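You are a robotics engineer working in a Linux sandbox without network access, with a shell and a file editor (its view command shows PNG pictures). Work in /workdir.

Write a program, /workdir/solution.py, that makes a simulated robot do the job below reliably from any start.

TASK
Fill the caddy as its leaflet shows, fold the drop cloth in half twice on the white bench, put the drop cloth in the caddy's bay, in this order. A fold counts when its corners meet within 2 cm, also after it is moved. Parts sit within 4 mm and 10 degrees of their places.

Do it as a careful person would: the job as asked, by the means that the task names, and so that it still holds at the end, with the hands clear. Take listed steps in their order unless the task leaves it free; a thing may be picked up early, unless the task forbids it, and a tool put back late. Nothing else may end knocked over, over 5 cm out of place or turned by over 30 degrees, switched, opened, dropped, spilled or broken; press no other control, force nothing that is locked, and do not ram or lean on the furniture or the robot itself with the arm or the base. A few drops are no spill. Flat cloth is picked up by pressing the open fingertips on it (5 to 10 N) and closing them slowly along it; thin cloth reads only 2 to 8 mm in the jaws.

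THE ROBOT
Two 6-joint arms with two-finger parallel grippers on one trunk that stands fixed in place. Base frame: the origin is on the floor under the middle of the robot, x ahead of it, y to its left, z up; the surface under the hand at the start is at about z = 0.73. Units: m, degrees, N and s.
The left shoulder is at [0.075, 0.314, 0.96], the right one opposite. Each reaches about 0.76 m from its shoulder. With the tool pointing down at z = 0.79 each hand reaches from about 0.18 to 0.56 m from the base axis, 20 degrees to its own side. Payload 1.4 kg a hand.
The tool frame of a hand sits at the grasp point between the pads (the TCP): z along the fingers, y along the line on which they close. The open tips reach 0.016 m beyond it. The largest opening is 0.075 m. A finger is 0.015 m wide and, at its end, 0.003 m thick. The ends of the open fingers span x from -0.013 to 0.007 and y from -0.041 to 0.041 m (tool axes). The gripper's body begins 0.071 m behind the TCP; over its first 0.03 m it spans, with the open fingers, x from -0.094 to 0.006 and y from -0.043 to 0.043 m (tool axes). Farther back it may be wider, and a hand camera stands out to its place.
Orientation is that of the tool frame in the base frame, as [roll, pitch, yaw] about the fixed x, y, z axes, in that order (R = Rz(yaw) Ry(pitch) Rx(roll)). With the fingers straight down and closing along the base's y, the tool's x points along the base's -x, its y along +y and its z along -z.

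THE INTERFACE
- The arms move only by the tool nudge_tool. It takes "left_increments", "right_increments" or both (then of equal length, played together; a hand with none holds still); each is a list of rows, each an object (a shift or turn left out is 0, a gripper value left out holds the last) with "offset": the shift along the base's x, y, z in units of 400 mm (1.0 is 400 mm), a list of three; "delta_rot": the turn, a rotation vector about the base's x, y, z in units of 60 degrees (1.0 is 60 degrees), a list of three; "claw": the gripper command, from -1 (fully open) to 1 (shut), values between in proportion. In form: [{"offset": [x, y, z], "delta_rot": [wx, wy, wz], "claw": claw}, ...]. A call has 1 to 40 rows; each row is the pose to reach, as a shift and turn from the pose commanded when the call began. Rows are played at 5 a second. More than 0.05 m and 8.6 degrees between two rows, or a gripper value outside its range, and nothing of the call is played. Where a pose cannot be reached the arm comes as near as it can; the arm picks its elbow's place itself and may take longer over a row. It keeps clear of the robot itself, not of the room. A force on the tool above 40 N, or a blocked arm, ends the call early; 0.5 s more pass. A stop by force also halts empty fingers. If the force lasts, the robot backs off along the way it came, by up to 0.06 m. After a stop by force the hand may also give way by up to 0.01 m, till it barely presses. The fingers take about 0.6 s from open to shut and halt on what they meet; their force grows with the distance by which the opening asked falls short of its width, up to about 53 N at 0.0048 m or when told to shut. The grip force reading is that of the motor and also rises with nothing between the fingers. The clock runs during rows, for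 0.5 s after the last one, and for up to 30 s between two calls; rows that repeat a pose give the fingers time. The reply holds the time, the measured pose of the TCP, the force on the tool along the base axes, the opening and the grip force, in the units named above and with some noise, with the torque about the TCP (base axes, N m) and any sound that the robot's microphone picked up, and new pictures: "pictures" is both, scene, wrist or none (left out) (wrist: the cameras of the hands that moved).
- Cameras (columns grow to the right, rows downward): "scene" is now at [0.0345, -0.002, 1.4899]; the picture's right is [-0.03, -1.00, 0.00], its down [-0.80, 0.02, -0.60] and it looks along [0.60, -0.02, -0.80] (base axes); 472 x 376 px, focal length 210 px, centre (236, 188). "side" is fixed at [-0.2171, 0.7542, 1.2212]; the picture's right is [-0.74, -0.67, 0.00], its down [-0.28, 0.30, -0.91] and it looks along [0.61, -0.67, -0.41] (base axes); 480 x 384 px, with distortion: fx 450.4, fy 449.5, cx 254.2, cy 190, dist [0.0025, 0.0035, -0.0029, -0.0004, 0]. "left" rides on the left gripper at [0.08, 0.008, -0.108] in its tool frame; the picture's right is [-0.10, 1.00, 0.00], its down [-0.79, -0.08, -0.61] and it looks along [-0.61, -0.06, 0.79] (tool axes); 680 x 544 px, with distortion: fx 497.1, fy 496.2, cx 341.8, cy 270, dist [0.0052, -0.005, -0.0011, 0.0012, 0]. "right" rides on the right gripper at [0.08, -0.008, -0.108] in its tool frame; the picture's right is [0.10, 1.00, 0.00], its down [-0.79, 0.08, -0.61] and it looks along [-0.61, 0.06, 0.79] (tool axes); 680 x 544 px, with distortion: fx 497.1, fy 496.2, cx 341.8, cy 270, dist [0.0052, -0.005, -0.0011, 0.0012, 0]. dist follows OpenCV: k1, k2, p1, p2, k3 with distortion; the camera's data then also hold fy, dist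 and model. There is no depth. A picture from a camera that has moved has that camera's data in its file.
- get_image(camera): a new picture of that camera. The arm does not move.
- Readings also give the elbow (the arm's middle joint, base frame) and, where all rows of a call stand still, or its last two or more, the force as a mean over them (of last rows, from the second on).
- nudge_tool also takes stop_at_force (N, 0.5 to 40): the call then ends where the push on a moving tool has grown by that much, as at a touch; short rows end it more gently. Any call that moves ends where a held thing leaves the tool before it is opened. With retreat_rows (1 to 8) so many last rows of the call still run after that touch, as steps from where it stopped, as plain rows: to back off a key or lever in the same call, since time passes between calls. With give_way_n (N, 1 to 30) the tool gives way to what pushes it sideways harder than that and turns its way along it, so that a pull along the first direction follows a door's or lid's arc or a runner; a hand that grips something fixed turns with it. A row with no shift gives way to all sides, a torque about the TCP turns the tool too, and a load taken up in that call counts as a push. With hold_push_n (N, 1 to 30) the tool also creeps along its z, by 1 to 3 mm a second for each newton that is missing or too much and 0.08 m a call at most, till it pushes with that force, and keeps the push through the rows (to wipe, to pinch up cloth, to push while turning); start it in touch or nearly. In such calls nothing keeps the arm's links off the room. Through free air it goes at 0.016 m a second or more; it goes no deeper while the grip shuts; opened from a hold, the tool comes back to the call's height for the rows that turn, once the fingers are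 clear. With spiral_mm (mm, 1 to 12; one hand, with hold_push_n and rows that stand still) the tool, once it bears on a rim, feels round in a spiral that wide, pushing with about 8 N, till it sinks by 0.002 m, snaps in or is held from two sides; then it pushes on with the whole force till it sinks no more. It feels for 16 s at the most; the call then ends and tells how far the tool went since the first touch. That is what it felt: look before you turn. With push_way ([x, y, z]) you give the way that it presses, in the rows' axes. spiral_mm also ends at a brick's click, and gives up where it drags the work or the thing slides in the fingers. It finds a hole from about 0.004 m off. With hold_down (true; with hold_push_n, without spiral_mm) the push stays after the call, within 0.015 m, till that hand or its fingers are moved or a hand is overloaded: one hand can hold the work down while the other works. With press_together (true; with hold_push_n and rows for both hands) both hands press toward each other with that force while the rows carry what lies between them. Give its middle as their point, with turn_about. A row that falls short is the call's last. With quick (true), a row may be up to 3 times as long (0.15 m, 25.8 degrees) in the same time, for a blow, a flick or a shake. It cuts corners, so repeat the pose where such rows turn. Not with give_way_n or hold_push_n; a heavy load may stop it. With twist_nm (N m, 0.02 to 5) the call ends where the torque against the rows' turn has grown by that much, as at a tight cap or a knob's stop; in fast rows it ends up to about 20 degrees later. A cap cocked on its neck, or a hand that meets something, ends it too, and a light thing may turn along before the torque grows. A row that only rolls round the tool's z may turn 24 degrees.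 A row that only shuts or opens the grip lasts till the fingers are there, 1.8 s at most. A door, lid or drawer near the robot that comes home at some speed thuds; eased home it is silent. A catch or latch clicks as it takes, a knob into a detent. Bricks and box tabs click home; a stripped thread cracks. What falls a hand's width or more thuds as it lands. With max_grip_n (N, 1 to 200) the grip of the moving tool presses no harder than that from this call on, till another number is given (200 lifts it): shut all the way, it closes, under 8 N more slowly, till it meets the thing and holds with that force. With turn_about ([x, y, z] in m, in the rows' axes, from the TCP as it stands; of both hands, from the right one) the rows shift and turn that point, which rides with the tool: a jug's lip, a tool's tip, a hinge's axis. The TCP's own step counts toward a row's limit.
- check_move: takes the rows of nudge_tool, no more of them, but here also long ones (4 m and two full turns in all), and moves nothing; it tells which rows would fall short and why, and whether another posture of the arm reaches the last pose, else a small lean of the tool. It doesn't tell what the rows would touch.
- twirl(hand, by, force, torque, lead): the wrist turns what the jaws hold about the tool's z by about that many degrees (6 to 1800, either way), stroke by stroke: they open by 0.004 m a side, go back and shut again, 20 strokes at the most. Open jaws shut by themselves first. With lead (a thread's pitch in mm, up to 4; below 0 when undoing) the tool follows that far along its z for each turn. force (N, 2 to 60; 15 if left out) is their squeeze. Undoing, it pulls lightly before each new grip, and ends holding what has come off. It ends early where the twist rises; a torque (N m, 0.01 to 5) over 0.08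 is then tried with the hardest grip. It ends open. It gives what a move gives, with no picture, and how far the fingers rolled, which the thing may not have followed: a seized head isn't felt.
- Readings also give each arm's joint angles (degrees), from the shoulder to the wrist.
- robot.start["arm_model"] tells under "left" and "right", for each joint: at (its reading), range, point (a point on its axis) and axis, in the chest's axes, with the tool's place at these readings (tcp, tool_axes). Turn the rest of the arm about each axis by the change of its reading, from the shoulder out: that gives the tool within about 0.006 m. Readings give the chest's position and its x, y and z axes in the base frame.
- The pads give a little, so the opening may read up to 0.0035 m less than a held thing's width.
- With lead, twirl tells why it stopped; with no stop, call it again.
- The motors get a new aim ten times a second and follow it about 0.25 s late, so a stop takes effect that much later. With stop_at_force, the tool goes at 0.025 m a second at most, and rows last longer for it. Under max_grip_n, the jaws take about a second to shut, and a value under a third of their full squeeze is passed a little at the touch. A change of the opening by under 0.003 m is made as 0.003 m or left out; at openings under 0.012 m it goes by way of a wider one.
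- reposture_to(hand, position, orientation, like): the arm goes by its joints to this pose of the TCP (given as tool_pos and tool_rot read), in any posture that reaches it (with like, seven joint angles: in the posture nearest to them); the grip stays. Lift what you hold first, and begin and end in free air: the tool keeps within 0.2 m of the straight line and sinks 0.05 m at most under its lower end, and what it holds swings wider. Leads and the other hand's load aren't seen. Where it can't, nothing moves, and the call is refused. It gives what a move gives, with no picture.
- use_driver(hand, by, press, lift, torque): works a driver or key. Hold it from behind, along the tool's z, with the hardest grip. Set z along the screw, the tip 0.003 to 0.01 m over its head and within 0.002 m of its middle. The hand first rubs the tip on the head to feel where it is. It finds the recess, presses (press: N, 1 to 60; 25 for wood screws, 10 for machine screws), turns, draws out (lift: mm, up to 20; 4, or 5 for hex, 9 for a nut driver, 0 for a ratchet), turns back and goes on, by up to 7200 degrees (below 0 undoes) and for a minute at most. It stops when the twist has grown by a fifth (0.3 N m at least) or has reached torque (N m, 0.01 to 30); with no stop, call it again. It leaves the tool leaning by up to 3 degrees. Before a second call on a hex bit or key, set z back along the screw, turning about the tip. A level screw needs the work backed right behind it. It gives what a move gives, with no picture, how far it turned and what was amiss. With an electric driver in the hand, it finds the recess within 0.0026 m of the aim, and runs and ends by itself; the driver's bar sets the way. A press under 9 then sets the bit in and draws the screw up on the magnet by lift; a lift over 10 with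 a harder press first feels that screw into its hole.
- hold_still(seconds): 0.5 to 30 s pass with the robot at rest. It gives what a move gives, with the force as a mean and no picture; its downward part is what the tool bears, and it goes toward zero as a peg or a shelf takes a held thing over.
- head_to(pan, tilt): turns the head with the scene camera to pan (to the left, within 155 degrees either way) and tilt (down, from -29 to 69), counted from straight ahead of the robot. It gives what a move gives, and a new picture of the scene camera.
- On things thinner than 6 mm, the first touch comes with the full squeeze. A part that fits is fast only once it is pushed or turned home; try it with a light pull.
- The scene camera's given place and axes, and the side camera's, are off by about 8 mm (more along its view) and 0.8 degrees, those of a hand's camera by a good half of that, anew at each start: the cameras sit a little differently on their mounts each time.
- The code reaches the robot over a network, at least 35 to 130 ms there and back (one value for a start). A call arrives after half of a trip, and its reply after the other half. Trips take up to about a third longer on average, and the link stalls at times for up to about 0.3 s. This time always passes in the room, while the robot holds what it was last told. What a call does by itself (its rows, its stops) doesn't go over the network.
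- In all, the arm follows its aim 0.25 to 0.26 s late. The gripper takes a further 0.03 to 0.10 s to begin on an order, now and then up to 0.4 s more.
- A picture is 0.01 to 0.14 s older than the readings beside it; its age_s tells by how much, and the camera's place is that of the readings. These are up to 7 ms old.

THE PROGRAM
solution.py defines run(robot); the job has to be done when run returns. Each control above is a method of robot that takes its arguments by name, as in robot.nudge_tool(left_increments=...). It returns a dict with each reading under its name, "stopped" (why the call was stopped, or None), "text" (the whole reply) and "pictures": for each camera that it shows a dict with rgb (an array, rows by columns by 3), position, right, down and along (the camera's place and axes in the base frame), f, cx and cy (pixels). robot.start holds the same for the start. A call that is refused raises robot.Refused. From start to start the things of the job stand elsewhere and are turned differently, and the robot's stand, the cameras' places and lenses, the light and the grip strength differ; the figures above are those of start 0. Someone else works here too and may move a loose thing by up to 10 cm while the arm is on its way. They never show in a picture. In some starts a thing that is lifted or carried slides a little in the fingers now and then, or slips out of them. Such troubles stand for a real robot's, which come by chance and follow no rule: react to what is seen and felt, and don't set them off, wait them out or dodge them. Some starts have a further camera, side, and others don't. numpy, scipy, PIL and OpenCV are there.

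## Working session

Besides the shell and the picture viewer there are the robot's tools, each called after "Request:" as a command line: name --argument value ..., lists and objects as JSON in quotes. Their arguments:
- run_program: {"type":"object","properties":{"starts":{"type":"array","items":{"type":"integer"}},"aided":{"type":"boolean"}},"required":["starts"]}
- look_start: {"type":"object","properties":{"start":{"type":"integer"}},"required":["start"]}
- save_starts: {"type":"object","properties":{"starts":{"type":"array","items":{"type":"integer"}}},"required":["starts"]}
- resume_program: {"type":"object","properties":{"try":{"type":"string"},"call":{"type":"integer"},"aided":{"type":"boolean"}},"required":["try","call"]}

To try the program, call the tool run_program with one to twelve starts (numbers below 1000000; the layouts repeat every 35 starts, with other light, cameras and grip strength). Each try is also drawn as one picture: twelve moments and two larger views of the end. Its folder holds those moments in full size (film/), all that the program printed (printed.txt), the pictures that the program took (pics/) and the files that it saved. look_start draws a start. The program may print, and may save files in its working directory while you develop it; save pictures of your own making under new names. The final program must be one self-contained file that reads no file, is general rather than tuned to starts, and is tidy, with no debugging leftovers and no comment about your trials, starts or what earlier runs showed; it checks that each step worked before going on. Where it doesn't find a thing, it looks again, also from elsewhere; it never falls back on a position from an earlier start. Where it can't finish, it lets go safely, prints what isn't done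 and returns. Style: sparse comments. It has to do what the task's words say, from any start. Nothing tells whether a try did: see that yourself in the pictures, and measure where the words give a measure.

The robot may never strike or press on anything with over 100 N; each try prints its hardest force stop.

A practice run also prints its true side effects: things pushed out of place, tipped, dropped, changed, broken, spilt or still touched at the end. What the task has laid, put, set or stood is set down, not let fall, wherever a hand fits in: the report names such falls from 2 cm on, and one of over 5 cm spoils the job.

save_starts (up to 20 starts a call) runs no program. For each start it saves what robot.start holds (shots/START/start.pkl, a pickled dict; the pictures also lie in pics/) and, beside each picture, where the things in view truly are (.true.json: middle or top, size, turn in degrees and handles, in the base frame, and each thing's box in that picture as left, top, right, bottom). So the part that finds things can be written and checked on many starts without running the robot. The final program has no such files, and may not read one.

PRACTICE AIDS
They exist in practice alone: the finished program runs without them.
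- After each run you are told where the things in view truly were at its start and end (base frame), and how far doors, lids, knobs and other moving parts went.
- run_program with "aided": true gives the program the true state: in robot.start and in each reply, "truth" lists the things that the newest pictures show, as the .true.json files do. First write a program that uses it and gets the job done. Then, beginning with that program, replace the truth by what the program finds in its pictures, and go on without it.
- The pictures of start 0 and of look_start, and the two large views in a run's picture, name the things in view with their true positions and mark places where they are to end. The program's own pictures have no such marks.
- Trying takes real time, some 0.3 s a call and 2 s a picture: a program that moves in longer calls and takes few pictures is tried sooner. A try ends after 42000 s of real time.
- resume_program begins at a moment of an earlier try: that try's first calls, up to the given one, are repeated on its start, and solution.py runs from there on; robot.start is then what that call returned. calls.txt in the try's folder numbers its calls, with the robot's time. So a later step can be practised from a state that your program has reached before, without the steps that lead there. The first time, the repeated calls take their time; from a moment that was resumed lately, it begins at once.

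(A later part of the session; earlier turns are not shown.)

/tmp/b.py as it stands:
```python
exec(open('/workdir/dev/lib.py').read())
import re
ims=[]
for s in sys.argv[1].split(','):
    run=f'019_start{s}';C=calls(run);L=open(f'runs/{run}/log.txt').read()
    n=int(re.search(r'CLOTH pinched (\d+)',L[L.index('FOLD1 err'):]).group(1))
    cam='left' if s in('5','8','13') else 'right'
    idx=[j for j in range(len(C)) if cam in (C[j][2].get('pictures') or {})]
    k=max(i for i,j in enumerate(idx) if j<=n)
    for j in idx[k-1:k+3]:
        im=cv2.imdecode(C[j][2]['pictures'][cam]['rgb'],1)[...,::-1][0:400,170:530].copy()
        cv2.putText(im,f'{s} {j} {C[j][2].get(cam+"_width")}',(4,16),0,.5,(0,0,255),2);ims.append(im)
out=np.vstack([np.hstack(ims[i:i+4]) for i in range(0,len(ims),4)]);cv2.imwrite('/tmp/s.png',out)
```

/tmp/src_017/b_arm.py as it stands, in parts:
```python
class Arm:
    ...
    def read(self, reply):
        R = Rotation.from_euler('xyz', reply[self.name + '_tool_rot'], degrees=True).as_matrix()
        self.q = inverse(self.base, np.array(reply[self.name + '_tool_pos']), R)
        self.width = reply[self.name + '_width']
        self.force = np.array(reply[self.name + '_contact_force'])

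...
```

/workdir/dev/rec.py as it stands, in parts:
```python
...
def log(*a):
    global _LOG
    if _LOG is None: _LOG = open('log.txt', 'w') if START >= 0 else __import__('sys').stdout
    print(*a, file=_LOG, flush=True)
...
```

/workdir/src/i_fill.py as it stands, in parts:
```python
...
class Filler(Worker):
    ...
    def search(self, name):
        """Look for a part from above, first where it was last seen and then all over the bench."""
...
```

View /tmp/s.png

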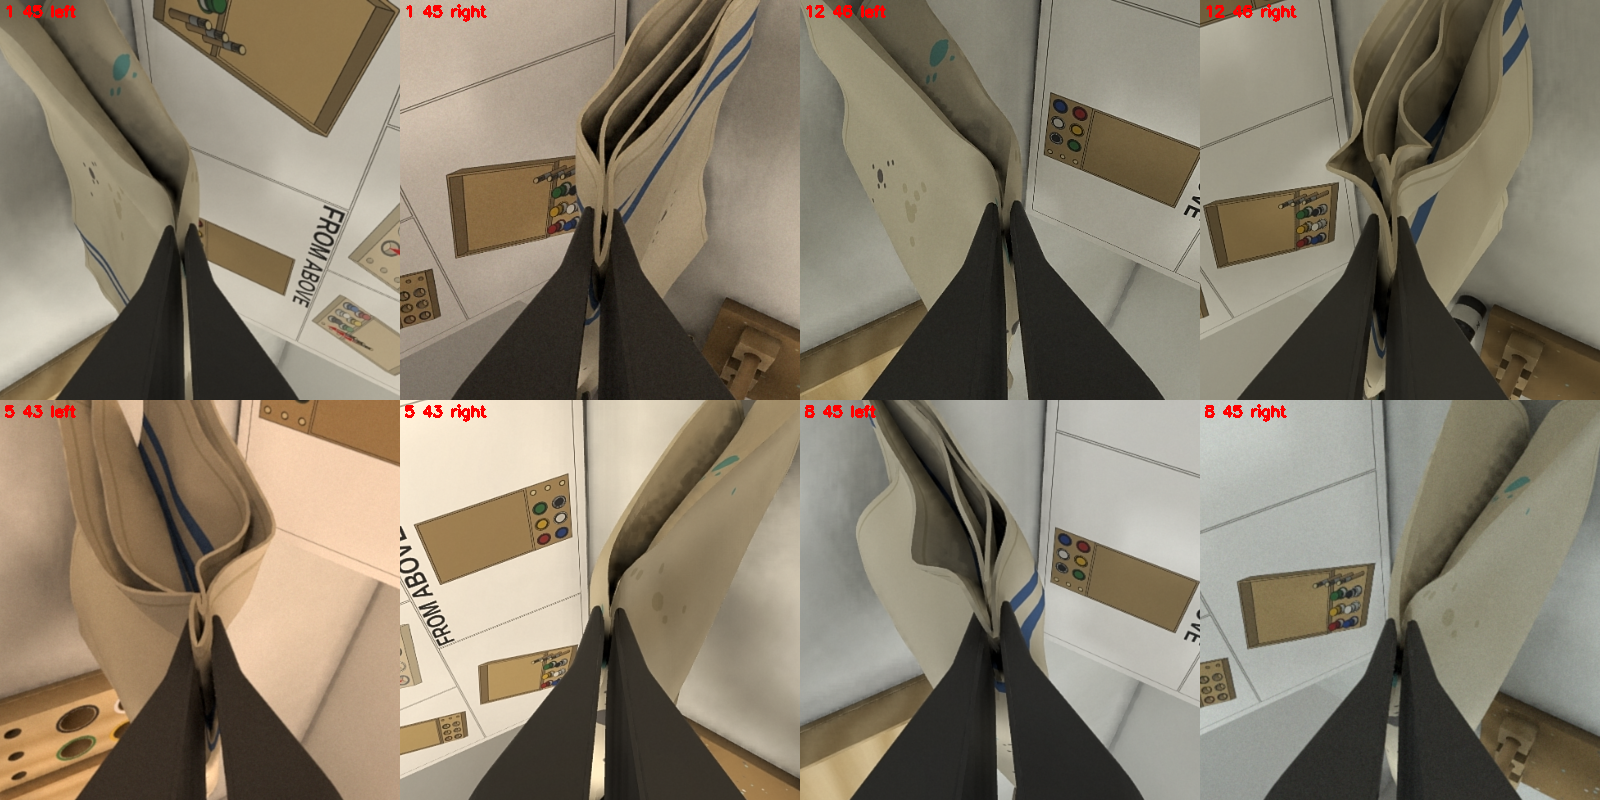

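View /tmp/t.png

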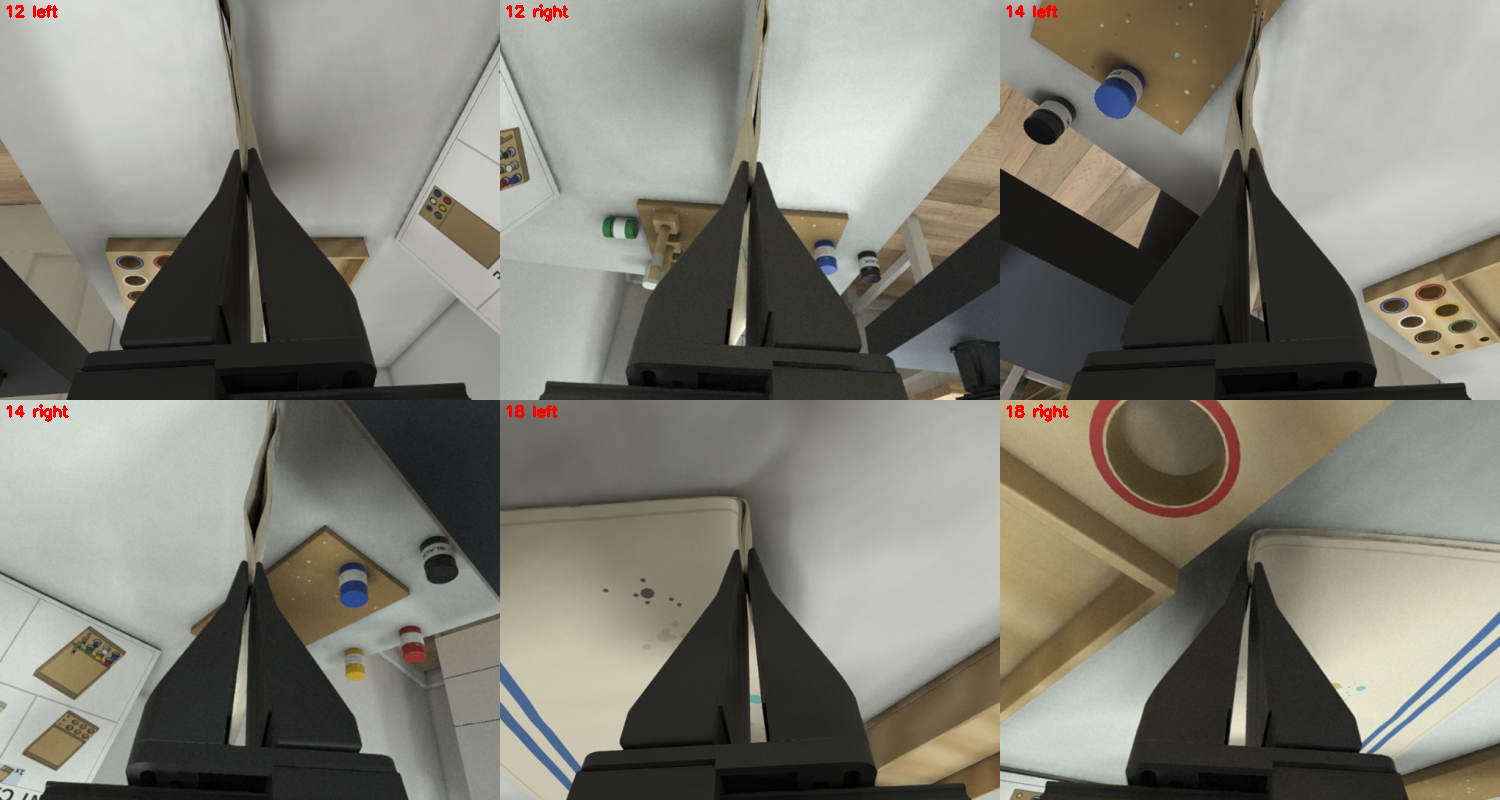

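```bash
cd /workdir && grep -n "vary" dev/x*.py | cut -c1-260; cat dev/rec.py; sed -n 1,241p src/b_arm.py
```

```text
dev/x8.py:44:def drape(w, arms, hang, goal, way, spin, back=20, stretch=0, floor=BENCH, high=0, lead=.05, drag=.015, vary=False):
dev/x8.py:57:        if last == 7 and vary:
dev/x8.py:86:    drape(w, [at_crest, at_open], .137, C + way2 * .06, way2, m * radians(80) - bearing(way), stretch=stretch, lead=.045, vary=True)
dev/x9.py:46:def drape(w, arms, hang, goal, way, spin, back=20, stretch=0, floor=BENCH, high=0, lead=.05, drag=.015, vary=False):
dev/x9.py:59:        if last == 7 and vary:
dev/xb.py:46:def drape(w, arms, hang, goal, way, spin, back=20, stretch=0, floor=BENCH, high=0, lead=.05, drag=.015, vary=False):
dev/xb.py:59:        if last == 7 and vary:


# ---- development harness (not part of the final program)
import os, pickle, time, traceback
np.set_printoptions(precision=4, suppress=True, linewidth=170)
START = int(os.getcwd().split('start')[-1]) if 'start' in os.getcwd() else -1
_LOG = None; LIMIT = 1e9
def log(*a):
    global _LOG
    if _LOG is None: _LOG = open('log.txt', 'w') if START >= 0 else __import__('sys').stdout
    print(*a, file=_LOG, flush=True)
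class Recorder:
    def __init__(s, robot):
        s._r = robot; s.start = robot.start; s.Refused = robot.Refused; s.n = 0
        s.f = open('calls.pkl', 'wb'); s._dump('start', {}, robot.start); s.truth = {}; s._truth(robot.start)
    def _truth(s, r):
        t = r.get('truth') or []
        if isinstance(t, dict): t = t.get('things', [])
        if t: s.fresh = t
        for x in t: s.truth[x['name']] = x
    def _dump(s, name, k, r):
        r = dict(r)
        if r.get('pictures'): r['pictures'] = {c: {**p, 'rgb': cv2.imencode('.png', np.asarray(p['rgb']), [cv2.IMWRITE_PNG_COMPRESSION, 1])[1]} for c, p in r['pictures'].items()}
        pickle.dump((name, k, r), s.f); s.f.flush()
    def __getattr__(s, name):
        def call(**k):
            r = getattr(s._r, name)(**k); s.n += 1; s._dump(name, k, r); s._truth(r)
            if r.get('time', 0) > LIMIT: raise TimeoutError
            return r
        return call
def state_of(w):
    return dict(arms=[{k: v for k, v in a.__dict__.items()} for a in w.arms], marks=[m.place for m in (w.world.caddy, w.world.board, w.world.sheet)],
                parts={k: (p.foot, p.axis) for k, p in w.world.parts.items()}, done=w.world.done)
def dump_state(w, name='state'):
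    pickle.dump(state_of(w), open(f'{name}.pkl', 'wb')); log('state', name, 'after call', w.robot.n)
def load_state(cls, robot, path):
    d = pickle.load(open(path, 'rb')); w = cls.__new__(cls); w.robot = robot; w.reply = robot.start; w.sightings = []
    w.left, w.right = w.arms = Arm.__new__(Arm), Arm.__new__(Arm)
    for a, s in zip(w.arms, d['arms']): a.__dict__.update({'tilt': np.array([-.002 * s['side'], .015, 0]), 'attempt': None, 'failures': [], 'shyness': 0, **s})
    w.world = World(*(k(p) for k, p in zip((Caddy, Board, Sheet), d['marks'])), w.arms)
    w.world.parts = {k: Part(k, *v) for k, v in d['parts'].items()}; w.world.done = d['done']
    return w
def corners_now(w, cams=('scene', 'side')):
    for c in cams:
        try: w.robot.get_image(camera=c)
        except Exception: pass
    t = w.robot.truth.get('drop cloth', {}); return np.array(t.get('own_corners', np.zeros((4, 3)))), t.get('top_z'), t.get('lies_open')
def note(w, tag, *arms):
    for a in arms or w.arms:
        p, R = a.pose(); log(w.robot.n, tag, a.name, 'p', p, 'pitch %.1f' % np.degrees(np.arccos(-R[2, 2])), 'F', a.force, 'w %.4f g %.1f' % (a.width, w.reply[a.name + '_grip_force']), 'stop', w.reply['stopped'])
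STIFF = np.array([80, 80, 80, 10, 10, 10.])
def push_aim(a, F):
    p, R, o, ax = forward(a.base, a.q + a.offsets); tau = np.cross(ax, p + R[:, 2] * .014 - o) @ F
    return a.q + a.lag[:, 0] + tau / STIFF + a.lag[:, 1] * np.clip(tau / STIFF / a.lag[:, 1], -1, 1)
def fresh_state(cls, robot):
    w = load_state(cls, robot, f'/workdir/states/s{START}.pkl')
    for a in w.arms:
        a.read(robot.start); a.forget_aim(); a.opening = OPEN; a.lag[:, 1] = radians([0.25, 1.1, 0.8, 0.6, 0.7, 0.7])
    if type(robot).__name__ == 'Fake': robot.arms = {a.name: a for a in w.arms}
    return w


class Arm:
    """One arm: its calibration, and commands that lead each joint by its friction lag."""

    def __init__(self, name, start):
        self.name = name
        self.side = 1 if name == 'left' else -1
        self.base = np.array([0.06, 0.3 * self.side, 0])
        self.offsets, self.shift, self.tilt = np.zeros(6), np.zeros(3), np.zeros(3)
        self.read(start)
        self.aim = self.q.copy()
        self.opening = OPEN
        self.lag = np.stack([np.zeros(6), radians([0.25, 1.1, 0.8, 0.6, 0.7, 0.7])], 1)
        self.lag_cov = np.tile(np.diag(radians([0.3, 0.25]) ** 2), (6, 1, 1))
        camera = start['pictures'][name]
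        p, R = forward(self.base, self.q)[:2]
        self.eye = R.T @ (camera['position'] - p), R.T @ camera_axes(camera)
        self.attempt, self.failures, self.shyness = None, [], 0

    @contextmanager
    def wary(self):
        """If the step fails, keep away from the pose that was attempted, and from the trunk if the arm was stopped."""
        try:
            yield
        except Trouble as trouble:
            log('TROUBLE', trouble)  #D
            self.failures.append(self.attempt)
            self.shyness += 0.005 * isinstance(trouble, Blocked)

    def take_heart(self):
        self.failures, self.shyness = [], 0

    def read(self, reply):
        R = Rotation.from_euler('xyz', reply[self.name + '_tool_rot'], degrees=True).as_matrix()
        self.q = inverse(self.base, np.array(reply[self.name + '_tool_pos']), R)
        self.width = reply[self.name + '_width']
        self.force = np.array(reply[self.name + '_contact_force'])

    @property
    def mount(self):
        """The shift and turn by which the whole arm is off."""
        pivot, R = self.base + 0.96 * UP, turn(self.tilt + [0.002 * self.side, -0.015, 0])
        return pivot - R @ pivot + self.shift, R

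    def chain(self, q=None):
        """Like forward, but as the arm truly stands."""
        origin, M = self.mount
        p, R, points, axes = forward(self.base, (self.q if q is None else q) + self.offsets)
        return p @ M.T + origin, M @ R, points @ M.T + origin, axes @ M.T

    def pose(self, q=None):
        return self.chain(q)[:2]

    def joints(self, p, R):
        origin, M = self.mount
        return inverse(self.base, (p - origin) @ M, M.T @ R) - self.offsets

    def slack(self, p, R):
        """How far the joints stay from their limits, in radians; negative out of reach."""
        return margins(self.joints(p, R)).min(-1)

    def jacobian(self, point):
        """How a point that rides with the tool moves with each joint."""
        _, _, origins, axes = self.chain()
        return np.cross(axes, point - origins).T

    def raised(self, p, R, z):
        """The pose lifted to at least that height, and drawn in as far as the reach demands."""
        if z <= p[2]:
            return p, R
        points = at_height(p, z) - np.outer(np.arange(0, 0.15, 0.005), level(bearing(p - self.base)))
        return points[np.argmax(self.slack(points, R) > 0.03)], R

    def line(self, poses, start=None):
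        """Joint path along straight lines through the poses."""
        q = self.q if start is None else start
        path, (p0, R0) = [q[None]], self.pose(q)
        for p, R in poses:
            w = turn_of(R @ R0.T)
            t = np.linspace(0, 1, 2 + int(max(norm(p - p0) / 0.01, norm(w) / 0.04)))[1:, None]
            path.append(self.joints(p0 + t * (p - p0), turn(t * w) @ R0))
            p0, R0 = p, R
        return self.checked(np.vstack(path))

    def arc(self, pose, start=None):
        """Joint path that turns all joints evenly."""
        q, goal = self.q if start is None else start, self.joints(*pose)
        return self.checked(np.linspace(q, goal, 2 + int(np.abs(goal - q).max() / 0.03)))

    def checked(self, path):
        if (margins(path[1:]) + [0, 0, 0.2, 0, 0, 0]).min() < -0.07:
            raise Trouble(f'the {self.name} hand cannot reach')
        return path

    def effort(self, path):
        """Progress along a joint path, in rows at full speed."""
        p, R = forward(self.base, path)[:2]
        shifts, turns = norm(np.diff(p, axis=0), axis=1), norm(turn_of(R[1:] @ R[:-1].mT), axis=1)
        return np.r_[0, np.cumsum(np.maximum(shifts / 0.04, turns / 0.125) + 1e-6)]

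    def lead(self, path):
        """Commands that drag the joints along the path."""
        middle, half = self.lag.T
        aims, aim, q = [], self.aim, self.q
        for goal in path:
            moving = np.abs(goal - q) > 0.08 * half + radians(0.02)
            aim = np.where(moving, goal + middle + half * np.sign(goal - q), aim)
            q = np.where(moving, goal, q)
            aims.append(np.clip(aim, JOINT_LOW, JOINT_HIGH))
        return aims

    def learn(self, before, aims):
        """Update each joint's dead band from the lag that is left after a free move."""
        middle, half = self.lag.T
        q, way = before, np.zeros(6)
        for aim in aims:
            dragged = np.clip(q, aim - middle - half, aim - middle + half)
            way = np.where(np.abs(dragged - q) > 1e-4, np.sign(dragged - q), way)
            q = dragged
        for j in np.flatnonzero(way):
            h = np.array([1, way[j]])
            travel = min(np.abs(self.q - before).max(), 0.5)
            cov = self.lag_cov[j] + np.diag(radians([0.3, 0.15]) ** 2) * (travel + 0.02)
            gain = cov @ h / (h @ cov @ h + radians(0.15) ** 2)
            self.lag[j] += gain * (self.aim[j] - self.q[j] - h @ self.lag[j])
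            self.lag_cov[j] = cov - np.outer(gain, h @ cov)
        self.lag[:, 1] = np.clip(self.lag[:, 1], radians(0.1), radians(2))
        self.lag[:, 0] = np.clip(self.lag[:, 0], *(self.aim - self.q + np.outer([-1.2, 1.2], self.lag[:, 1])))

    def forget_aim(self):
        """The robot has reset its command to about where the arm is."""
        self.aim = self.q.copy()
        self.lag[:, 0] = 0
        self.lag_cov[:] = np.diag(radians([0.6, 0.1]) ** 2)


def camera_axes(picture):
    u, _, vt = np.linalg.svd(np.c_[picture['right'], picture['down'], picture['along']])
    return u @ vt


class Body:
    """Plays joint paths on the robot."""

    def __init__(self, robot):
        self.robot = robot
        self.left, self.right = self.arms = Arm('left', robot.start), Arm('right', robot.start)
        self.reply = robot.start

    def call(self, control, **arguments):
        self.reply = getattr(self.robot, control)(**arguments)
        for arm in self.arms:
            arm.read(self.reply)
        return self.reply

    def send(self, aims, openings=None, **options):
        """One call through the commanded joint angles; steps that are too long are split."""
        poses = {arm: [forward(arm.base, q)[:2] for q in [arm.aim, *aims[arm]]] for arm in aims}
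        count = len(next(iter(aims.values())))
        widths = {arm: np.r_[arm.opening, np.broadcast_to((openings or {}).get(arm, arm.opening), count)] for arm in aims}
        rows = {arm: [] for arm in aims}
        for i in range(count):
            steps = {arm: (way[i + 1][0] - way[i][0], turn_of(way[i + 1][1] @ way[i][1].T)) for arm, way in poses.items()}
            parts = 1 + int(max(max(norm(d) / 0.049, norm(w) / 0.147) for d, w in steps.values()))
            for arm, (d, w) in steps.items():
                p, R = poses[arm][i]
                rows[arm] += [(p + t * d, turn(t * w) @ R, widths[arm][i + 1]) for t in np.arange(1, parts + 1) / parts]
        origin = {arm: poses[arm][0] for arm in aims}
        total = len(next(iter(rows.values())))
        for first in range(0, total, 40):
            arguments = dict(options)
            if first + 40 < total:
                arguments.pop('pictures', None)
            for arm in aims:
                p0, R0 = origin[arm]
                arguments[arm.name + '_increments'] = [
                    {'offset': ((p - p0) / 0.4).tolist(), 'delta_rot': (turn_of(R @ R0.T) * 3 / pi).tolist(),
                     'claw': float(np.clip(1 - 2 * width / OPEN, -1, 1))} for p, R, width in rows[arm][first:first + 40]]
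                origin[arm] = rows[arm][first:first + 40][-1][:2]
            reply = self.call('nudge_tool', **arguments)
            short = [arm for arm in aims if reply['stopped'] or f'{arm.name} hand out of reach' in reply['text']]
            for arm in aims:
                arm.aim, arm.opening = aims[arm][-1], widths[arm][-1]
            for arm in short:
                arm.forget_aim()
            if short:
                return False
        return True

    def move(self, paths, speed=1.0, openings=None, free=True, rest=0, **options):
        """Run joint paths together, easing in and out. False if the robot stopped short."""
        efforts = {arm: arm.effort(path) for arm, path in paths.items()}
        length = max(effort[-1] for effort in efforts.values()) / speed
        pace = [1.0]
        while sum(pace) < length:
            i = np.arange(len(pace) + 1)
            pace = np.minimum(1, np.minimum(0.5 * (i + 1), 0.25 * 2.0 ** i[::-1]))
        t = np.r_[np.cumsum(pace) / sum(pace), np.ones(rest)]
        before = {arm: arm.q for arm in paths}
        aims = {arm: arm.lead(np.stack([np.interp(t * efforts[arm][-1], efforts[arm], joint) for joint in path.T], 1))
                for arm, path in paths.items()}
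        done = self.send(aims, openings, **options)
        if done and free:
            for arm in paths:
                arm.learn(before[arm], aims[arm])
        return done

    def reach(self, goals, within=0.002, tries=3, speed=0.5, **options):
        """Straight to the goal poses, then correct what is left."""
        for _ in range(tries):
            if not self.move({arm: arm.line([pose]) for arm, pose in goals.items()}, speed, **options):
                return False
            goals = {arm: (p, R) for arm, (p, R) in goals.items()
                     if norm(arm.pose()[0] - p) > within or norm(turn_of(arm.pose()[1] @ R.T)) > 10 * within}
            if not goals:
                break
        return True

    def inch(self, arm, *steps, free=True, **options):
        """Turn a few joints by these steps in turn, while their friction holds the others."""
        middle, half = arm.lag.T
        before, q, aims = arm.q, arm.q, []
        for step in steps:
            rows = 2 + int(np.abs(step).max() / 0.015)
            aims += list(q + middle + half * np.sign(step) + np.outer(np.arange(1, rows + 1) / rows, step))
            q = q + step
        done = self.send({arm: aims + aims[-1:]}, **options)
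        if done and free:
            arm.learn(before, aims)
        return done

    def ease(self, *arms):
        """Stop pushing, without moving."""
        return self.send({arm: [arm.q + arm.lag[:, 0]] * 2 for arm in arms})

    def grip(self, openings, rows=1, **options):
        """Change the openings evenly over some rows while the arms stand still."""
        ramps = {arm: np.linspace(min(arm.opening, arm.width) if width < arm.width else arm.width, width, rows + 1)[1:]
                 for arm, width in openings.items()}
        return self.send({arm: [arm.aim] * rows for arm in openings}, ramps, **options)
```

```bash
cd /workdir && cat > /tmp/v.py <<'E'
import re,glob,numpy as np,ast
for f in sorted(glob.glob('runs/012_start*/log.txt')):
    L=open(f).read().split('\n');out=[]
    idx=[i for i,l in enumerate(L) if ' arc 5 ' in l]
    if not idx: continue
    print(f)
    for i in range(idx[0]-3,idx[-1]+2):
        l=L[i]
        if 'CLOTH' in l:
            c=np.array(ast.literal_eval(l[l.index('[['):l.index(']]')+2]))
            P=[np.array([float(x) for x in re.search(r'p \[(.*?)\]',L[j]).group(1).split()]) for j in (i-2,i-1)]
            W=[re.search(r' w (\S+)',L[j]).group(1) for j in (i-2,i-1)]
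            print('  dist %.0f'%(1000*np.linalg.norm(P[0]-P[1])),W,'z',((c[:,2]-c[:,2].mean())*1000).round().astype(int),'spread',round(1000*max(np.linalg.norm(p-q) for p in c for q in c)),'hang',round(1000*(np.mean([p[2] for p in P])-c[:,2].mean())))
E
python /tmp/v.py
```

```text
runs/012_start1/log.txt
  dist 174 ['0.0032', '0.0042'] z [ 0  3 -1 -2] spread 25 hang 147
  dist 176 ['0.0032', '0.0042'] z [ 0  3 -2 -2] spread 16 hang 149
  dist 168 ['0.0032', '0.0042'] z [ 2  3 -1 -2] spread 20 hang 152
  dist 175 ['0.0032', '0.0042'] z [ 2  1 -2 -2] spread 22 hang 152
runs/012_start12/log.txt
  dist 156 ['0.0032', '0.0028'] z [ 2  5 -5 -4] spread 19 hang 145
  dist 164 ['0.0032', '0.0028'] z [ 2  5 -4 -5] spread 29 hang 145
  dist 152 ['0.0032', '0.0028'] z [ 3  5 -4 -4] spread 34 hang 146
  dist 158 ['0.0032', '0.0028'] z [ 3  5 -4 -2] spread 24 hang 147
runs/012_start13/log.txt
  dist 172 ['0.0018', '0.0035'] z [-15  19  -1  -4] spread 48 hang 142
  dist 175 ['0.0018', '0.0035'] z [-13  18  -1  -4] spread 47 hang 145
  dist 166 ['0.0018', '0.0035'] z [-12  16   0  -2] spread 44 hang 149
  dist 172 ['0.0018', '0.0035'] z [-11  14  -1  -3] spread 47 hang 152
runs/012_start16/log.txt
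  dist 173 ['0.0018', '0.0108'] z [ 10  -7 -10   9] spread 39 hang 137
  dist 176 ['0.0018', '0.0108'] z [  9  -8 -11   8] spread 41 hang 138
  dist 165 ['0.0018', '0.0108'] z [  9  -8 -10   9] spread 40 hang 141
  dist 168 ['0.0018', '0.0108'] z [ 10  -9 -10   9] spread 41 hang 138
runs/012_start2/log.txt
  dist 169 ['0.0031', '0.0022'] z [ 14  14 -12 -14] spread 113 hang 161
  dist 173 ['0.0031', '0.0022'] z [ 18  18 -16 -18] spread 116 hang 162
  dist 165 ['0.0031', '0.0022'] z [ 14  14 -12 -15] spread 121 hang 164
  dist 173 ['0.0031', '0.0022'] z [ 15  15 -13 -15] spread 120 hang 164
runs/012_start5/log.txt
  dist 175 ['0.0030', '0.0026'] z [ 14  11 -12 -14] spread 108 hang 160
  dist 175 ['0.0030', '0.0026'] z [ 17  15 -15 -17] spread 110 hang 164
  dist 165 ['0.0030', '0.0026'] z [ 16  12 -13 -14] spread 117 hang 164
  dist 169 ['0.0030', '0.0026'] z [ 18  14 -16 -17] spread 118 hang 164
runs/012_start6/log.txt
  dist 166 ['0.0032', '0.0062'] z [ 4  2 -5 -3] spread 24 hang 142
  dist 172 ['0.0032', '0.0062'] z [ 4  2 -3 -3] spread 41 hang 144
  dist 159 ['0.0032', '0.0062'] z [ 4  2 -4 -3] spread 22 hang 144
  dist 165 ['0.0032', '0.0062'] z [ 4  2 -4 -3] spread 29 hang 145
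runs/012_start7/log.txt
  dist 168 ['0.0032', '0.0032'] z [ 1  8 -5 -4] spread 30 hang 147
  dist 169 ['0.0032', '0.0032'] z [ 1  8 -6 -5] spread 35 hang 145
  dist 163 ['0.0032', '0.0032'] z [ 1  7 -4 -4] spread 34 hang 148
  dist 166 ['0.0032', '0.0032'] z [ 2  7 -4 -4] spread 31 hang 150
runs/012_start9/log.txt
  dist 168 ['0.0029', '0.0035'] z [-1  6 -2 -3] spread 40 hang 139
  dist 173 ['0.0029', '0.0035'] z [-2  5 -2 -3] spread 27 hang 145
  dist 168 ['0.0029', '0.0035'] z [-1  5 -2 -3] spread 31 hang 148
  dist 170 ['0.0029', '0.0035'] z [-1  5 -2 -3] spread 28 hang 148
```

```bash
cd /workdir && sed -n 76,130p dev/x9.py | cut -c1-330; for s in $(ls -d runs/013_start*); do echo "== $s"; awk '/FOLD2/{f=1} f' $s/log.txt | grep -E "CLOTH|carry|bite|spread|eased" | cut -c1-190 | head -9; done | head -90
```

```text
    drape(w, w.arms, hx - .014, C + way * .085, way, spin, lead=.04, drag=drag)
    c = show(w, 'FOLD1', ('side', 'scene')); log('   FOLD1 errors', size, [np.round([(p - q) @ way, (p - q) @ np.cross(UP, way), p[2] - q[2]], 3) for p, q in ((c[0], c[3]), (c[1], c[2]))], 'centre off', ((c.mean(0) + .1 * way - C) @ np.c_[way, np.cross(UP, way)]).round(3))
    if isinstance(w.robot, Fake): c = np.array([C - .1 * way + s * hy * np.cross(UP, way) for s in (1, -1, -1, 1)]) + .003 * UP
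    if max(norm(c[0] - c[3]), norm(c[1] - c[2])) > .045: raise Trouble('fold 1 too bad')
    for target in (-.08, .06):
        w.travel({a: w.viewpoint(a, C + target * way * a.side * m + a.side * .1 * np.cross(UP, way), .33, 0, 10, lowest=.88) if a.side * m * target < 0 else w.parking(a) for a in w.arms}, pictures='both'); show(w, 'look1', ())
    return c
def fold2(w, c, size, inside, force, drag):
    side = unit((c[3] - c[2]) * [1, 1, 0]); way = np.cross(side, UP); mid = at_height((c[2] + c[3]) / 2, BENCH + .001); strip = (c[0] + c[1] - c[2] - c[3]) @ way / 2
    at_crest, at_open = (w.left, w.right) if way[1] > 0 else (w.right, w.left); m = w.mirror; w.park(*w.arms)
    for more in (0, .006, .012):
        if pinch(w, [Nip(at_crest, mid + (.176 + strip / 2) * way + .002 * UP, bearing(-way), .044, 25), Nip(at_open, mid + (max(strip, 0) + inside + more) * way, bearing(way), size, 25)], force + 600 * more, least=.0029 * (more < .01)): break
    show(w, 'pinched')
    low, high = room(w); C = np.array([max(.40, w.world.sheet.place[0] - .08), max(-.03, low + .15), BENCH]); way2 = level(m * radians(-10))
    drape(w, [at_crest, at_open], .134, C + way2 * .06, way2, m * radians(80) - bearing(way), lead=.04, drag=drag)
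    c = show(w, 'FOLD2', ('side', 'scene')); inward = level(m * radians(80)); log('   FOLD2 spread %.3f' % max(norm(p - q) for p in c for q in c), ((c - c.mean(0)) @ np.c_[way2, inward, UP] * 1000).round().astype(int).tolist(), 'off', ((c.mean(0) - C) @ np.c_[way2, inward]).round(3))
    if isinstance(w.robot, Fake): c = np.array([C - .073 * way2 - .1 * inward] * 4)
    w.travel({w.left: w.viewpoint(w.left, c.mean(0) + .07 * way2 + .1 * inward, .33, 0, 10, lowest=.86), w.right: w.parking(w.right)}, pictures='both'); show(w, 'look2', ()); w.park(w.left)
    return c, way2, inward
def carry(w, c, along, inward, inside, force, tilt):
    if max(norm(p - q) for p in c for q in c) > .05: raise Trouble('fold 2 too bad')
    a = w.right; cad = w.world.caddy; u = unit(.147 * along + .199 * inward); corner = at_height(c.mean(0), BENCH + .0005); corner += u * ((c - corner) @ u).min()
    w.travel({a: w.viewpoint(a, corner + .03 * along + .04 * inward, .28, 0, 0, lowest=.84)}, pictures='wrist'); show(w, 'packet')
    bay = cad.world([0, .055, 0]); best = []; hang = .247 - .035; r0, r1 = bearing(corner - a.base), bearing(bay - a.base)
    for flip in (1, -1):
        laid = inward if flip > 0 else inward - 2 * (inward @ u) * u
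        for k in (0, 1):
            for s in (1, -1):
                spin = cad.place[2] + pi / 2 + k * pi - bearing(laid); way = -flip * about(UP, spin) @ u
                h0 = r0 + wrap(bearing(u) + s * pi / 2 - r0); h1 = r1 + wrap(h0 + spin - r1)
                best.append((max(abs(h0 - r0), abs(h1 - r1)) + .1 * abs(h1 - h0) + 8 * max(0, norm((bay + .08 * way - a.base)[:2]) - .55) + 8 * max(0, norm((bay - .13 * way - a.base)[:2]) - .5), way, h0, h1))
    _, way, h0, h1 = min(best, key=lambda b: b[0])
    for attempt in range(2):
        n = Nip(a, corner + inside * u, h0, inside + .012, 0, u, tilt); pinch(w, [n], force, 7); show(w, 'pinched'); p, R = a.pose()
        w.move({a: a.line([(p + .04 * UP, R)])}, .4, pictures='wrist'); note(w, 'lifted', a); c = show(w, 'lifted'); log('   HELD', (inside, force, tilt), (1000 * (c[:, 2] - BENCH)).round())
        if attempt or c[:, 2].min() > BENCH + .008 or isinstance(w.robot, Fake): break
        w.move({a: a.line([(p + .008 * UP - .02 * u, R)])}, .3); w.grip({a: .04}, 3); w.move({a: a.line([(p + .012 * UP - .045 * u, R), (p + .04 * UP - .045 * u, R)])}, .3, pictures='wrist'); c = show(w, 'back')
        log('   BACK', ((c - corner) @ np.c_[u, np.cross(UP, u), UP] * 1000).round().astype(int).tolist()); corner = at_height(c[c[:, 2].argmin()], BENCH + .0005); inside, force, tilt = .06, 10, 10
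    drape(w, [a], hang, bay + way * .085, way, h1 - h0, 15, floor=BENCH + .008, high=BENCH + hang + .06, lead=.02, drag=-.005)
    c = show(w, 'BAY', ('side', 'scene')); log('   BAY spread %.3f' % max(norm(p - q) for p in c for q in c), (1000 * (cad.local(c) - [0, .055, 0])).round().astype(int).tolist())
    w.travel({a: w.viewpoint(a, bay, .36, 0, 0, lowest=.88)}, pictures='wrist'); show(w, 'end')
PLANS = {1: ((.042, .03), (.044, .018, 10, .045), (.058, 6, 5)), 2: ((.042, .02), (.044, .018, 10, .035), (.058, 6, 10)),
         3: ((.042, .03), (.04, .018, 10, .055), (.058, 6, 20)), 5: ((.042, .03), (.044, .022, 8, .045), (.045, 6, 10)),
         6: ((.038, .02), (.04, .016, 10, .045), (.058, 10, 7)), 7: ((.042, .04), (.044, .018, 10, .03), (.058, 3, 10)),
         9: ((.042, .03), (.038, .022, 10, .045), (.05, 6, 30)), 12: ((.042, .04), (.044, .014, 12, .055), (.06, 10, 14)),
         13: ((.042, .02), (.044, .018, 7, .045), (.05, 6, 6)), 16: ((.042, .03), (.048, .018, 10, .035), (.06, 4, 3))}
def run(robot):
    w = setup(robot); t0 = time.time(); w.robot.head_to(pan=0, tilt=60); P = PLANS[START]
    try: carry(w, *fold2(w, fold1(w, *P[0]), *P[1]), *P[2])
    except Exception: log(traceback.format_exc()); print('ERR')
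    log('real %.0f' % (time.time() - t0))
== runs/013_start1
   CLOTH FOLD2 49 t 105 [[0.308, -0.123, 0.734], [0.33, -0.131, 0.731], [0.313, -0.119, 0.731], [0.31, -0.117, 0.732]] 0.758 0.26
   FOLD2 spread 0.024 [[-7, -2, 2], [16, -6, -1], [-3, 3, -1], [-6, 4, 0]] off [-0.065 -0.1  ]
   CLOTH look2 50 t 111 [[0.308, -0.123, 0.734], [0.33, -0.131, 0.731], [0.313, -0.119, 0.731], [0.31, -0.117, 0.732]] 0.758 0.26
   CLOTH packet 53 t 121 [[0.308, -0.123, 0.734], [0.33, -0.131, 0.731], [0.313, -0.119, 0.731], [0.31, -0.117, 0.732]] 0.758 0.26
62 eased right p [ 0.3469 -0.0939  0.7487] pitch 3.1 F [ 0.4 -0.1  2.5] w 0.0035 g 54.9 stop None
   CLOTH pinched 63 t 135 [[0.342, -0.096, 0.738], [0.328, -0.13, 0.737], [0.346, -0.099, 0.734], [0.339, -0.093, 0.735]] 0.761 0.24
   CLOTH lifted 65 t 137 [[0.342, -0.095, 0.776], [0.325, -0.134, 0.737], [0.347, -0.098, 0.772], [0.34, -0.092, 0.774]] 0.797 0.24
   CLOTH back 69 t 142 [[0.302, -0.127, 0.744], [0.318, -0.138, 0.737], [0.318, -0.117, 0.747], [0.302, -0.121, 0.743]] 0.758 0.26
77 eased right p [ 0.3439 -0.1133  0.7484] pitch 5.3 F [ 1.4 -0.5  3.4] w 0.0045 g 15.5 stop None
== runs/013_start12
   CLOTH FOLD2 48 t 96 [[0.302, -0.112, 0.734], [0.321, -0.12, 0.731], [0.309, -0.113, 0.731], [0.304, -0.109, 0.731]] 0.75 0.27
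   FOLD2 spread 0.021 [[-7, 0, 2], [13, -4, -1], [0, 0, -1], [-6, 4, -1]] off [-0.067 -0.096]
   CLOTH look2 49 t 102 [[0.302, -0.112, 0.734], [0.321, -0.12, 0.731], [0.309, -0.113, 0.731], [0.304, -0.109, 0.731]] 0.75 0.27
   CLOTH packet 52 t 112 [[0.302, -0.112, 0.734], [0.321, -0.12, 0.731], [0.309, -0.113, 0.731], [0.304, -0.109, 0.731]] 0.75 0.27
59 eased right p [ 0.3374 -0.0967  0.7487] pitch 9.0 F [0.  0.  0.5] w 0.0028 g 7.5 stop None
   CLOTH pinched 60 t 123 [[0.33, -0.095, 0.747], [0.331, -0.111, 0.731], [0.321, -0.103, 0.733], [0.326, -0.091, 0.74]] 0.752 0.25
   CLOTH lifted 62 t 125 [[0.332, -0.094, 0.789], [0.324, -0.116, 0.731], [0.313, -0.108, 0.731], [0.328, -0.09, 0.782]] 0.789 0.26
   CLOTH back 66 t 130 [[0.304, -0.116, 0.752], [0.321, -0.118, 0.731], [0.31, -0.11, 0.731], [0.303, -0.108, 0.745]] 0.752 0.27
73 eased right p [ 0.3561 -0.0959  0.7477] pitch 5.4 F [ 0.8 -1.8  1.9] w 0.0046 g 15.5 stop None
== runs/013_start13
   CLOTH FOLD2 73 t 131 [[0.338, 0.154, 0.731], [0.324, 0.155, 0.731], [0.318, 0.072, 0.731], [0.356, 0.087, 0.731]] 0.766 0.27
   FOLD2 spread 0.084 [[10, -36, 0], [-3, -39, 0], [-24, 41, 0], [16, 33, 0]] off [-0.061 -0.064]
   CLOTH look2 74 t 138 [[0.338, 0.154, 0.731], [0.324, 0.155, 0.731], [0.318, 0.072, 0.731], [0.356, 0.087, 0.731]] 0.766 0.27
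    try: carry(w, *fold2(w, fold1(w, *P[0]), *P[1]), *P[2])
  File "solution.py", line 1119, in carry
== runs/013_start16
   CLOTH FOLD2 48 t 97 [[0.315, -0.141, 0.734], [0.32, -0.129, 0.731], [0.306, -0.122, 0.731], [0.303, -0.123, 0.732]] 0.755 0.27
   FOLD2 spread 0.022 [[6, -11, 2], [9, 1, -1], [-6, 6, -1], [-9, 4, 0]] off [-0.059 -0.101]
   CLOTH look2 49 t 103 [[0.315, -0.141, 0.734], [0.32, -0.129, 0.731], [0.306, -0.122, 0.731], [0.303, -0.123, 0.732]] 0.755 0.27
   CLOTH packet 52 t 113 [[0.315, -0.141, 0.734], [0.32, -0.129, 0.731], [0.306, -0.122, 0.731], [0.303, -0.123, 0.732]] 0.755 0.27
61 eased right p [ 0.3565 -0.0934  0.741 ] pitch 1.1 F [ 0.9 -0.7  2.3] w 0.0088 g 27.2 stop None
   CLOTH pinched 62 t 128 [[0.344, -0.116, 0.743], [0.341, -0.116, 0.732], [0.333, -0.103, 0.733], [0.332, -0.102, 0.736]] 0.757 0.25
   CLOTH lifted 64 t 130 [[0.341, -0.113, 0.781], [0.327, -0.127, 0.742], [0.333, -0.104, 0.77], [0.33, -0.101, 0.776]] 0.793 0.25
   CLOTH arc 66 t 134 [[0.347, -0.111, 0.976], [0.327, -0.229, 0.755], [0.339, -0.102, 0.964], [0.336, -0.098, 0.97]] 0.988 0.12
   CLOTH arc 68 t 139 [[0.306, -0.437, 1.013], [0.259, -0.463, 0.756], [0.25, -0.476, 0.731], [0.212, -0.475, 0.739]] 1.027 0.14
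== runs/013_start2
   CLOTH FOLD2 81 t 149 [[0.319, -0.121, 0.731], [0.318, -0.112, 0.731], [0.357, 0.01, 0.731], [0.283, 0.026, 0.731]] 0.767 0.31
   FOLD2 spread 0.151 [[13, -71, 0], [10, -62, 0], [27, 65, 0], [-49, 68, 0]] off [-0.072 -0.029]
   CLOTH look2 82 t 155 [[0.319, -0.121, 0.731], [0.318, -0.112, 0.731], [0.357, 0.01, 0.731], [0.283, 0.026, 0.731]] 0.767 0.31
    try: carry(w, *fold2(w, fold1(w, *P[0]), *P[1]), *P[2])
  File "solution.py", line 1119, in carry
== runs/013_start3
   CLOTH FOLD2 47 t 104 [[0.327, -0.122, 0.734], [0.36, -0.133, 0.731], [0.335, -0.116, 0.731], [0.331, -0.118, 0.732]] 0.757 0.26
   FOLD2 spread 0.035 [[-11, -2, 2], [23, -7, -1], [-4, 6, -1], [-8, 3, 0]] off [-0.061 -0.098]
   CLOTH look2 48 t 110 [[0.327, -0.122, 0.734], [0.36, -0.133, 0.731], [0.335, -0.116, 0.731], [0.331, -0.118, 0.732]] 0.757 0.26
   CLOTH packet 51 t 120 [[0.327, -0.122, 0.734], [0.36, -0.133, 0.731], [0.335, -0.116, 0.731], [0.331, -0.118, 0.732]] 0.757 0.26
60 eased right p [ 0.3182 -0.1294  0.7424] pitch 7.3 F [-0.9 -0.2  2.9] w 0.0000 g 44.5 stop None
   CLOTH pinched 61 t 134 [[0.327, -0.122, 0.734], [0.36, -0.133, 0.731], [0.335, -0.116, 0.731], [0.33, -0.118, 0.732]] 0.757 0.26
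   CLOTH lifted 63 t 136 [[0.327, -0.122, 0.734], [0.36, -0.133, 0.731], [0.335, -0.116, 0.731], [0.33, -0.118, 0.732]] 0.757 0.26
   CLOTH back 67 t 142 [[0.327, -0.122, 0.734], [0.36, -0.133, 0.731], [0.335, -0.116, 0.731], [0.33, -0.118, 0.732]] 0.757 0.26
74 eased right p [ 0.378  -0.1076  0.7476] pitch 5.5 F [ 1.1 -0.9  2.8] w 0.0031 g 16.3 stop None
== runs/013_start5
   CLOTH FOLD2 49 t 102 [[0.325, 0.108, 0.731], [0.3, 0.093, 0.735], [0.301, 0.093, 0.733], [0.303, 0.087, 0.731]] 0.751 0.28
   FOLD2 spread 0.030 [[20, -9, -1], [-8, 1, 3], [-7, 1, 1], [-6, 7, -1]] off [-0.066 -0.097]
   CLOTH look2 50 t 108 [[0.325, 0.108, 0.731], [0.3, 0.093, 0.735], [0.301, 0.093, 0.733], [0.303, 0.087, 0.731]] 0.751 0.28
   CLOTH packet 53 t 119 [[0.325, 0.108, 0.731], [0.3, 0.093, 0.735], [0.301, 0.093, 0.733], [0.303, 0.087, 0.731]] 0.751 0.28
60 eased right p [0.3325 0.0807 0.7496] pitch 7.2 F [4.  8.1 2.3] w 0.0017 g 44.2 stop None
   CLOTH pinched 61 t 129 [[0.322, 0.111, 0.731], [0.316, 0.084, 0.752], [0.316, 0.082, 0.733], [0.314, 0.08, 0.735]] 0.752 0.27
   CLOTH lifted 63 t 131 [[0.321, 0.111, 0.731], [0.313, 0.079, 0.784], [0.3, 0.094, 0.74], [0.303, 0.09, 0.736]] 0.784 0.27
   CLOTH back 67 t 136 [[0.321, 0.112, 0.731], [0.293, 0.108, 0.743], [0.298, 0.1, 0.735], [0.301, 0.092, 0.732]] 0.751 0.28
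75 eased right p [0.3556 0.0883 0.7512] pitch 6.7 F [-4.2 -7.4  0.2] w 0.0036 g 10.0 stop None
== runs/013_start6
   CLOTH FOLD2 64 t 128 [[0.327, -0.126, 0.731], [0.359, -0.145, 0.731], [0.348, -0.134, 0.731], [0.333, -0.119, 0.731]] 0.751 0.28
   FOLD2 spread 0.037 [[-15, 2, 0], [19, -11, 0], [7, -2, 0], [-11, 10, 0]] off [-0.055 -0.112]
   CLOTH look2 65 t 134 [[0.327, -0.126, 0.731], [0.359, -0.145, 0.731], [0.348, -0.134, 0.731], [0.333, -0.119, 0.731]] 0.751 0.28
   CLOTH packet 68 t 144 [[0.327, -0.126, 0.731], [0.359, -0.145, 0.731], [0.348, -0.134, 0.731], [0.333, -0.119, 0.731]] 0.751 0.28
76 eased right p [ 0.3623 -0.1151  0.7507] pitch 3.3 F [-0.5 -1.1  1.9] w 0.0032 g 12.0 stop None
   CLOTH pinched 77 t 156 [[0.355, -0.104, 0.74], [0.357, -0.145, 0.731], [0.371, -0.118, 0.735], [0.35, -0.101, 0.734]] 0.756 0.26
   CLOTH lifted 79 t 158 [[0.354, -0.105, 0.781], [0.354, -0.148, 0.731], [0.37, -0.119, 0.776], [0.35, -0.1, 0.775]] 0.793 0.25
   CLOTH back 83 t 163 [[0.326, -0.132, 0.731], [0.351, -0.149, 0.731], [0.343, -0.141, 0.741], [0.332, -0.119, 0.731]] 0.756 0.27
89 eased right p [ 0.3507 -0.1101  0.7504] pitch 5.6 F [ 0.  -2.1  3.3] w 0.0034 g 56.5 stop None
== runs/013_start7
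   CLOTH FOLD2 50 t 98 [[0.31, -0.137, 0.734], [0.338, -0.15, 0.733], [0.316, -0.135, 0.731], [0.311, -0.133, 0.732]] 0.753 0.27
   FOLD2 spread 0.032 [[-9, 0, 2], [21, -7, 1], [-3, 3, -1], [-9, 4, 0]] off [-0.066 -0.11 ]
   CLOTH look2 51 t 104 [[0.31, -0.137, 0.734], [0.338, -0.15, 0.733], [0.316, -0.135, 0.731], [0.311, -0.133, 0.732]] 0.753 0.27
   CLOTH packet 54 t 114 [[0.31, -0.137, 0.734], [0.338, -0.15, 0.733], [0.316, -0.135, 0.731], [0.311, -0.133, 0.732]] 0.753 0.27
62 eased right p [ 0.3585 -0.0996  0.7495] pitch 10.2 F [-0.8 -1.2  0.2] w 0.0032 g 16.8 stop None
   CLOTH pinched 63 t 126 [[0.352, -0.11, 0.756], [0.355, -0.136, 0.74], [0.355, -0.109, 0.737], [0.351, -0.106, 0.734]] 0.756 0.25
   CLOTH lifted 65 t 128 [[0.362, -0.105, 0.802], [0.357, -0.139, 0.739], [0.366, -0.104, 0.783], [0.362, -0.101, 0.78]] 0.802 0.25
   CLOTH arc 67 t 131 [[0.36, -0.106, 0.987], [0.322, -0.197, 0.748], [0.365, -0.105, 0.967], [0.361, -0.102, 0.964]] 0.987 0.14
   CLOTH arc 69 t 136 [[0.353, -0.388, 1.027], [0.307, -0.434, 0.78], [0.358, -0.387, 1.007], [0.355, -0.383, 1.005]] 1.027 0.12
== runs/013_start9
   CLOTH FOLD2 63 t 115 [[0.319, -0.112, 0.731], [0.34, -0.102, 0.731], [0.337, -0.005, 0.731], [0.343, 0.071, 0.732]] 0.765 0.31
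   FOLD2 spread 0.185 [[-3, -77, 0], [16, -63, 0], [-3, 32, 0], [-10, 108, 1]] off [-0.066 -0.02 ]
   CLOTH look2 64 t 121 [[0.319, -0.112, 0.731], [0.34, -0.102, 0.731], [0.337, -0.005, 0.731], [0.343, 0.071, 0.732]] 0.765 0.31
    try: carry(w, *fold2(w, fold1(w, *P[0]), *P[1]), *P[2])
  File "solution.py", line 1119, in carry
```

```bash
cd /workdir && python /tmp/b.py 3,16,1,7 && grep -A7 "goal" runs/019_start3/log.txt | tail -9 | cut -c1-150;  grep -A5 "goal" runs/019_start16/log.txt | sed -n 15,22p | cut -c1-150
```

```text
--
   goal [array([0.3839, 0.0479, 0.7467])] [0.034]
59 touched right p [0.3844 0.0458 0.7465] pitch 6.0 F [-0.6 -0.6  5.5] w 0.0341 g 0.1 stop None
60 pressed right p [0.3826 0.0472 0.7461] pitch 5.8 F [1.2 3.1 8.4] w 0.0341 g 0.0 stop None
61 closed right p [0.3899 0.0463 0.7458] pitch 5.3 F [-7.4 -6.1  8.5] w 0.0000 g 44.7 stop None
62 eased right p [0.3898 0.0468 0.7479] pitch 5.5 F [-1.6 -1.2  2. ] w 0.0000 g 44.0 stop None
   CLOTH regrip (1, 0.02) w 0.0 63 t 138 [[0.49, -0.094, 0.731], [0.526, -0.109, 0.736], [0.556, -0.001, 0.736], [0.55, 0.009, 0.731]] 0.775 0.26
   >> regrip (1, 0.02) w 0.0 121 [[41,45,-3],[5,60,2],[-26,-48,2],[-20,-58,-3]] z 1
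   CLOTH FREE 67 t 142 [[0.49, -0.094, 0.731], [0.528, -0.11, 0.731], [0.556, -0.002, 0.735], [0.551, 0.008, 0.731]] 0.773 0.27
   goal [array([ 0.3952, -0.0675,  0.7469])] [0.056]
36 touched right p [ 0.3978 -0.0658  0.7464] pitch 25.4 F [-1.   0.1  4.9] w 0.0561 g 0.1 stop None
37 pressed right p [ 0.3978 -0.0684  0.7458] pitch 25.1 F [-1.6 -1.  10.6] w 0.0561 g 0.1 stop None
38 closed right p [ 0.3974 -0.068   0.7456] pitch 25.0 F [-2.3 -1.2 10.3] w 0.0091 g 55.2 stop None
39 eased right p [ 0.3994 -0.0672  0.7461] pitch 25.4 F [-2.2  0.2  3.5] w 0.0090 g 54.5 stop None
   CLOTH pinched 40 t 92 [[0.26, -0.02, 0.733], [0.468, -0.155, 0.733], [0.483, -0.155, 0.732], [0.262, -0.023, 0.731]] 0.773 0.45
```

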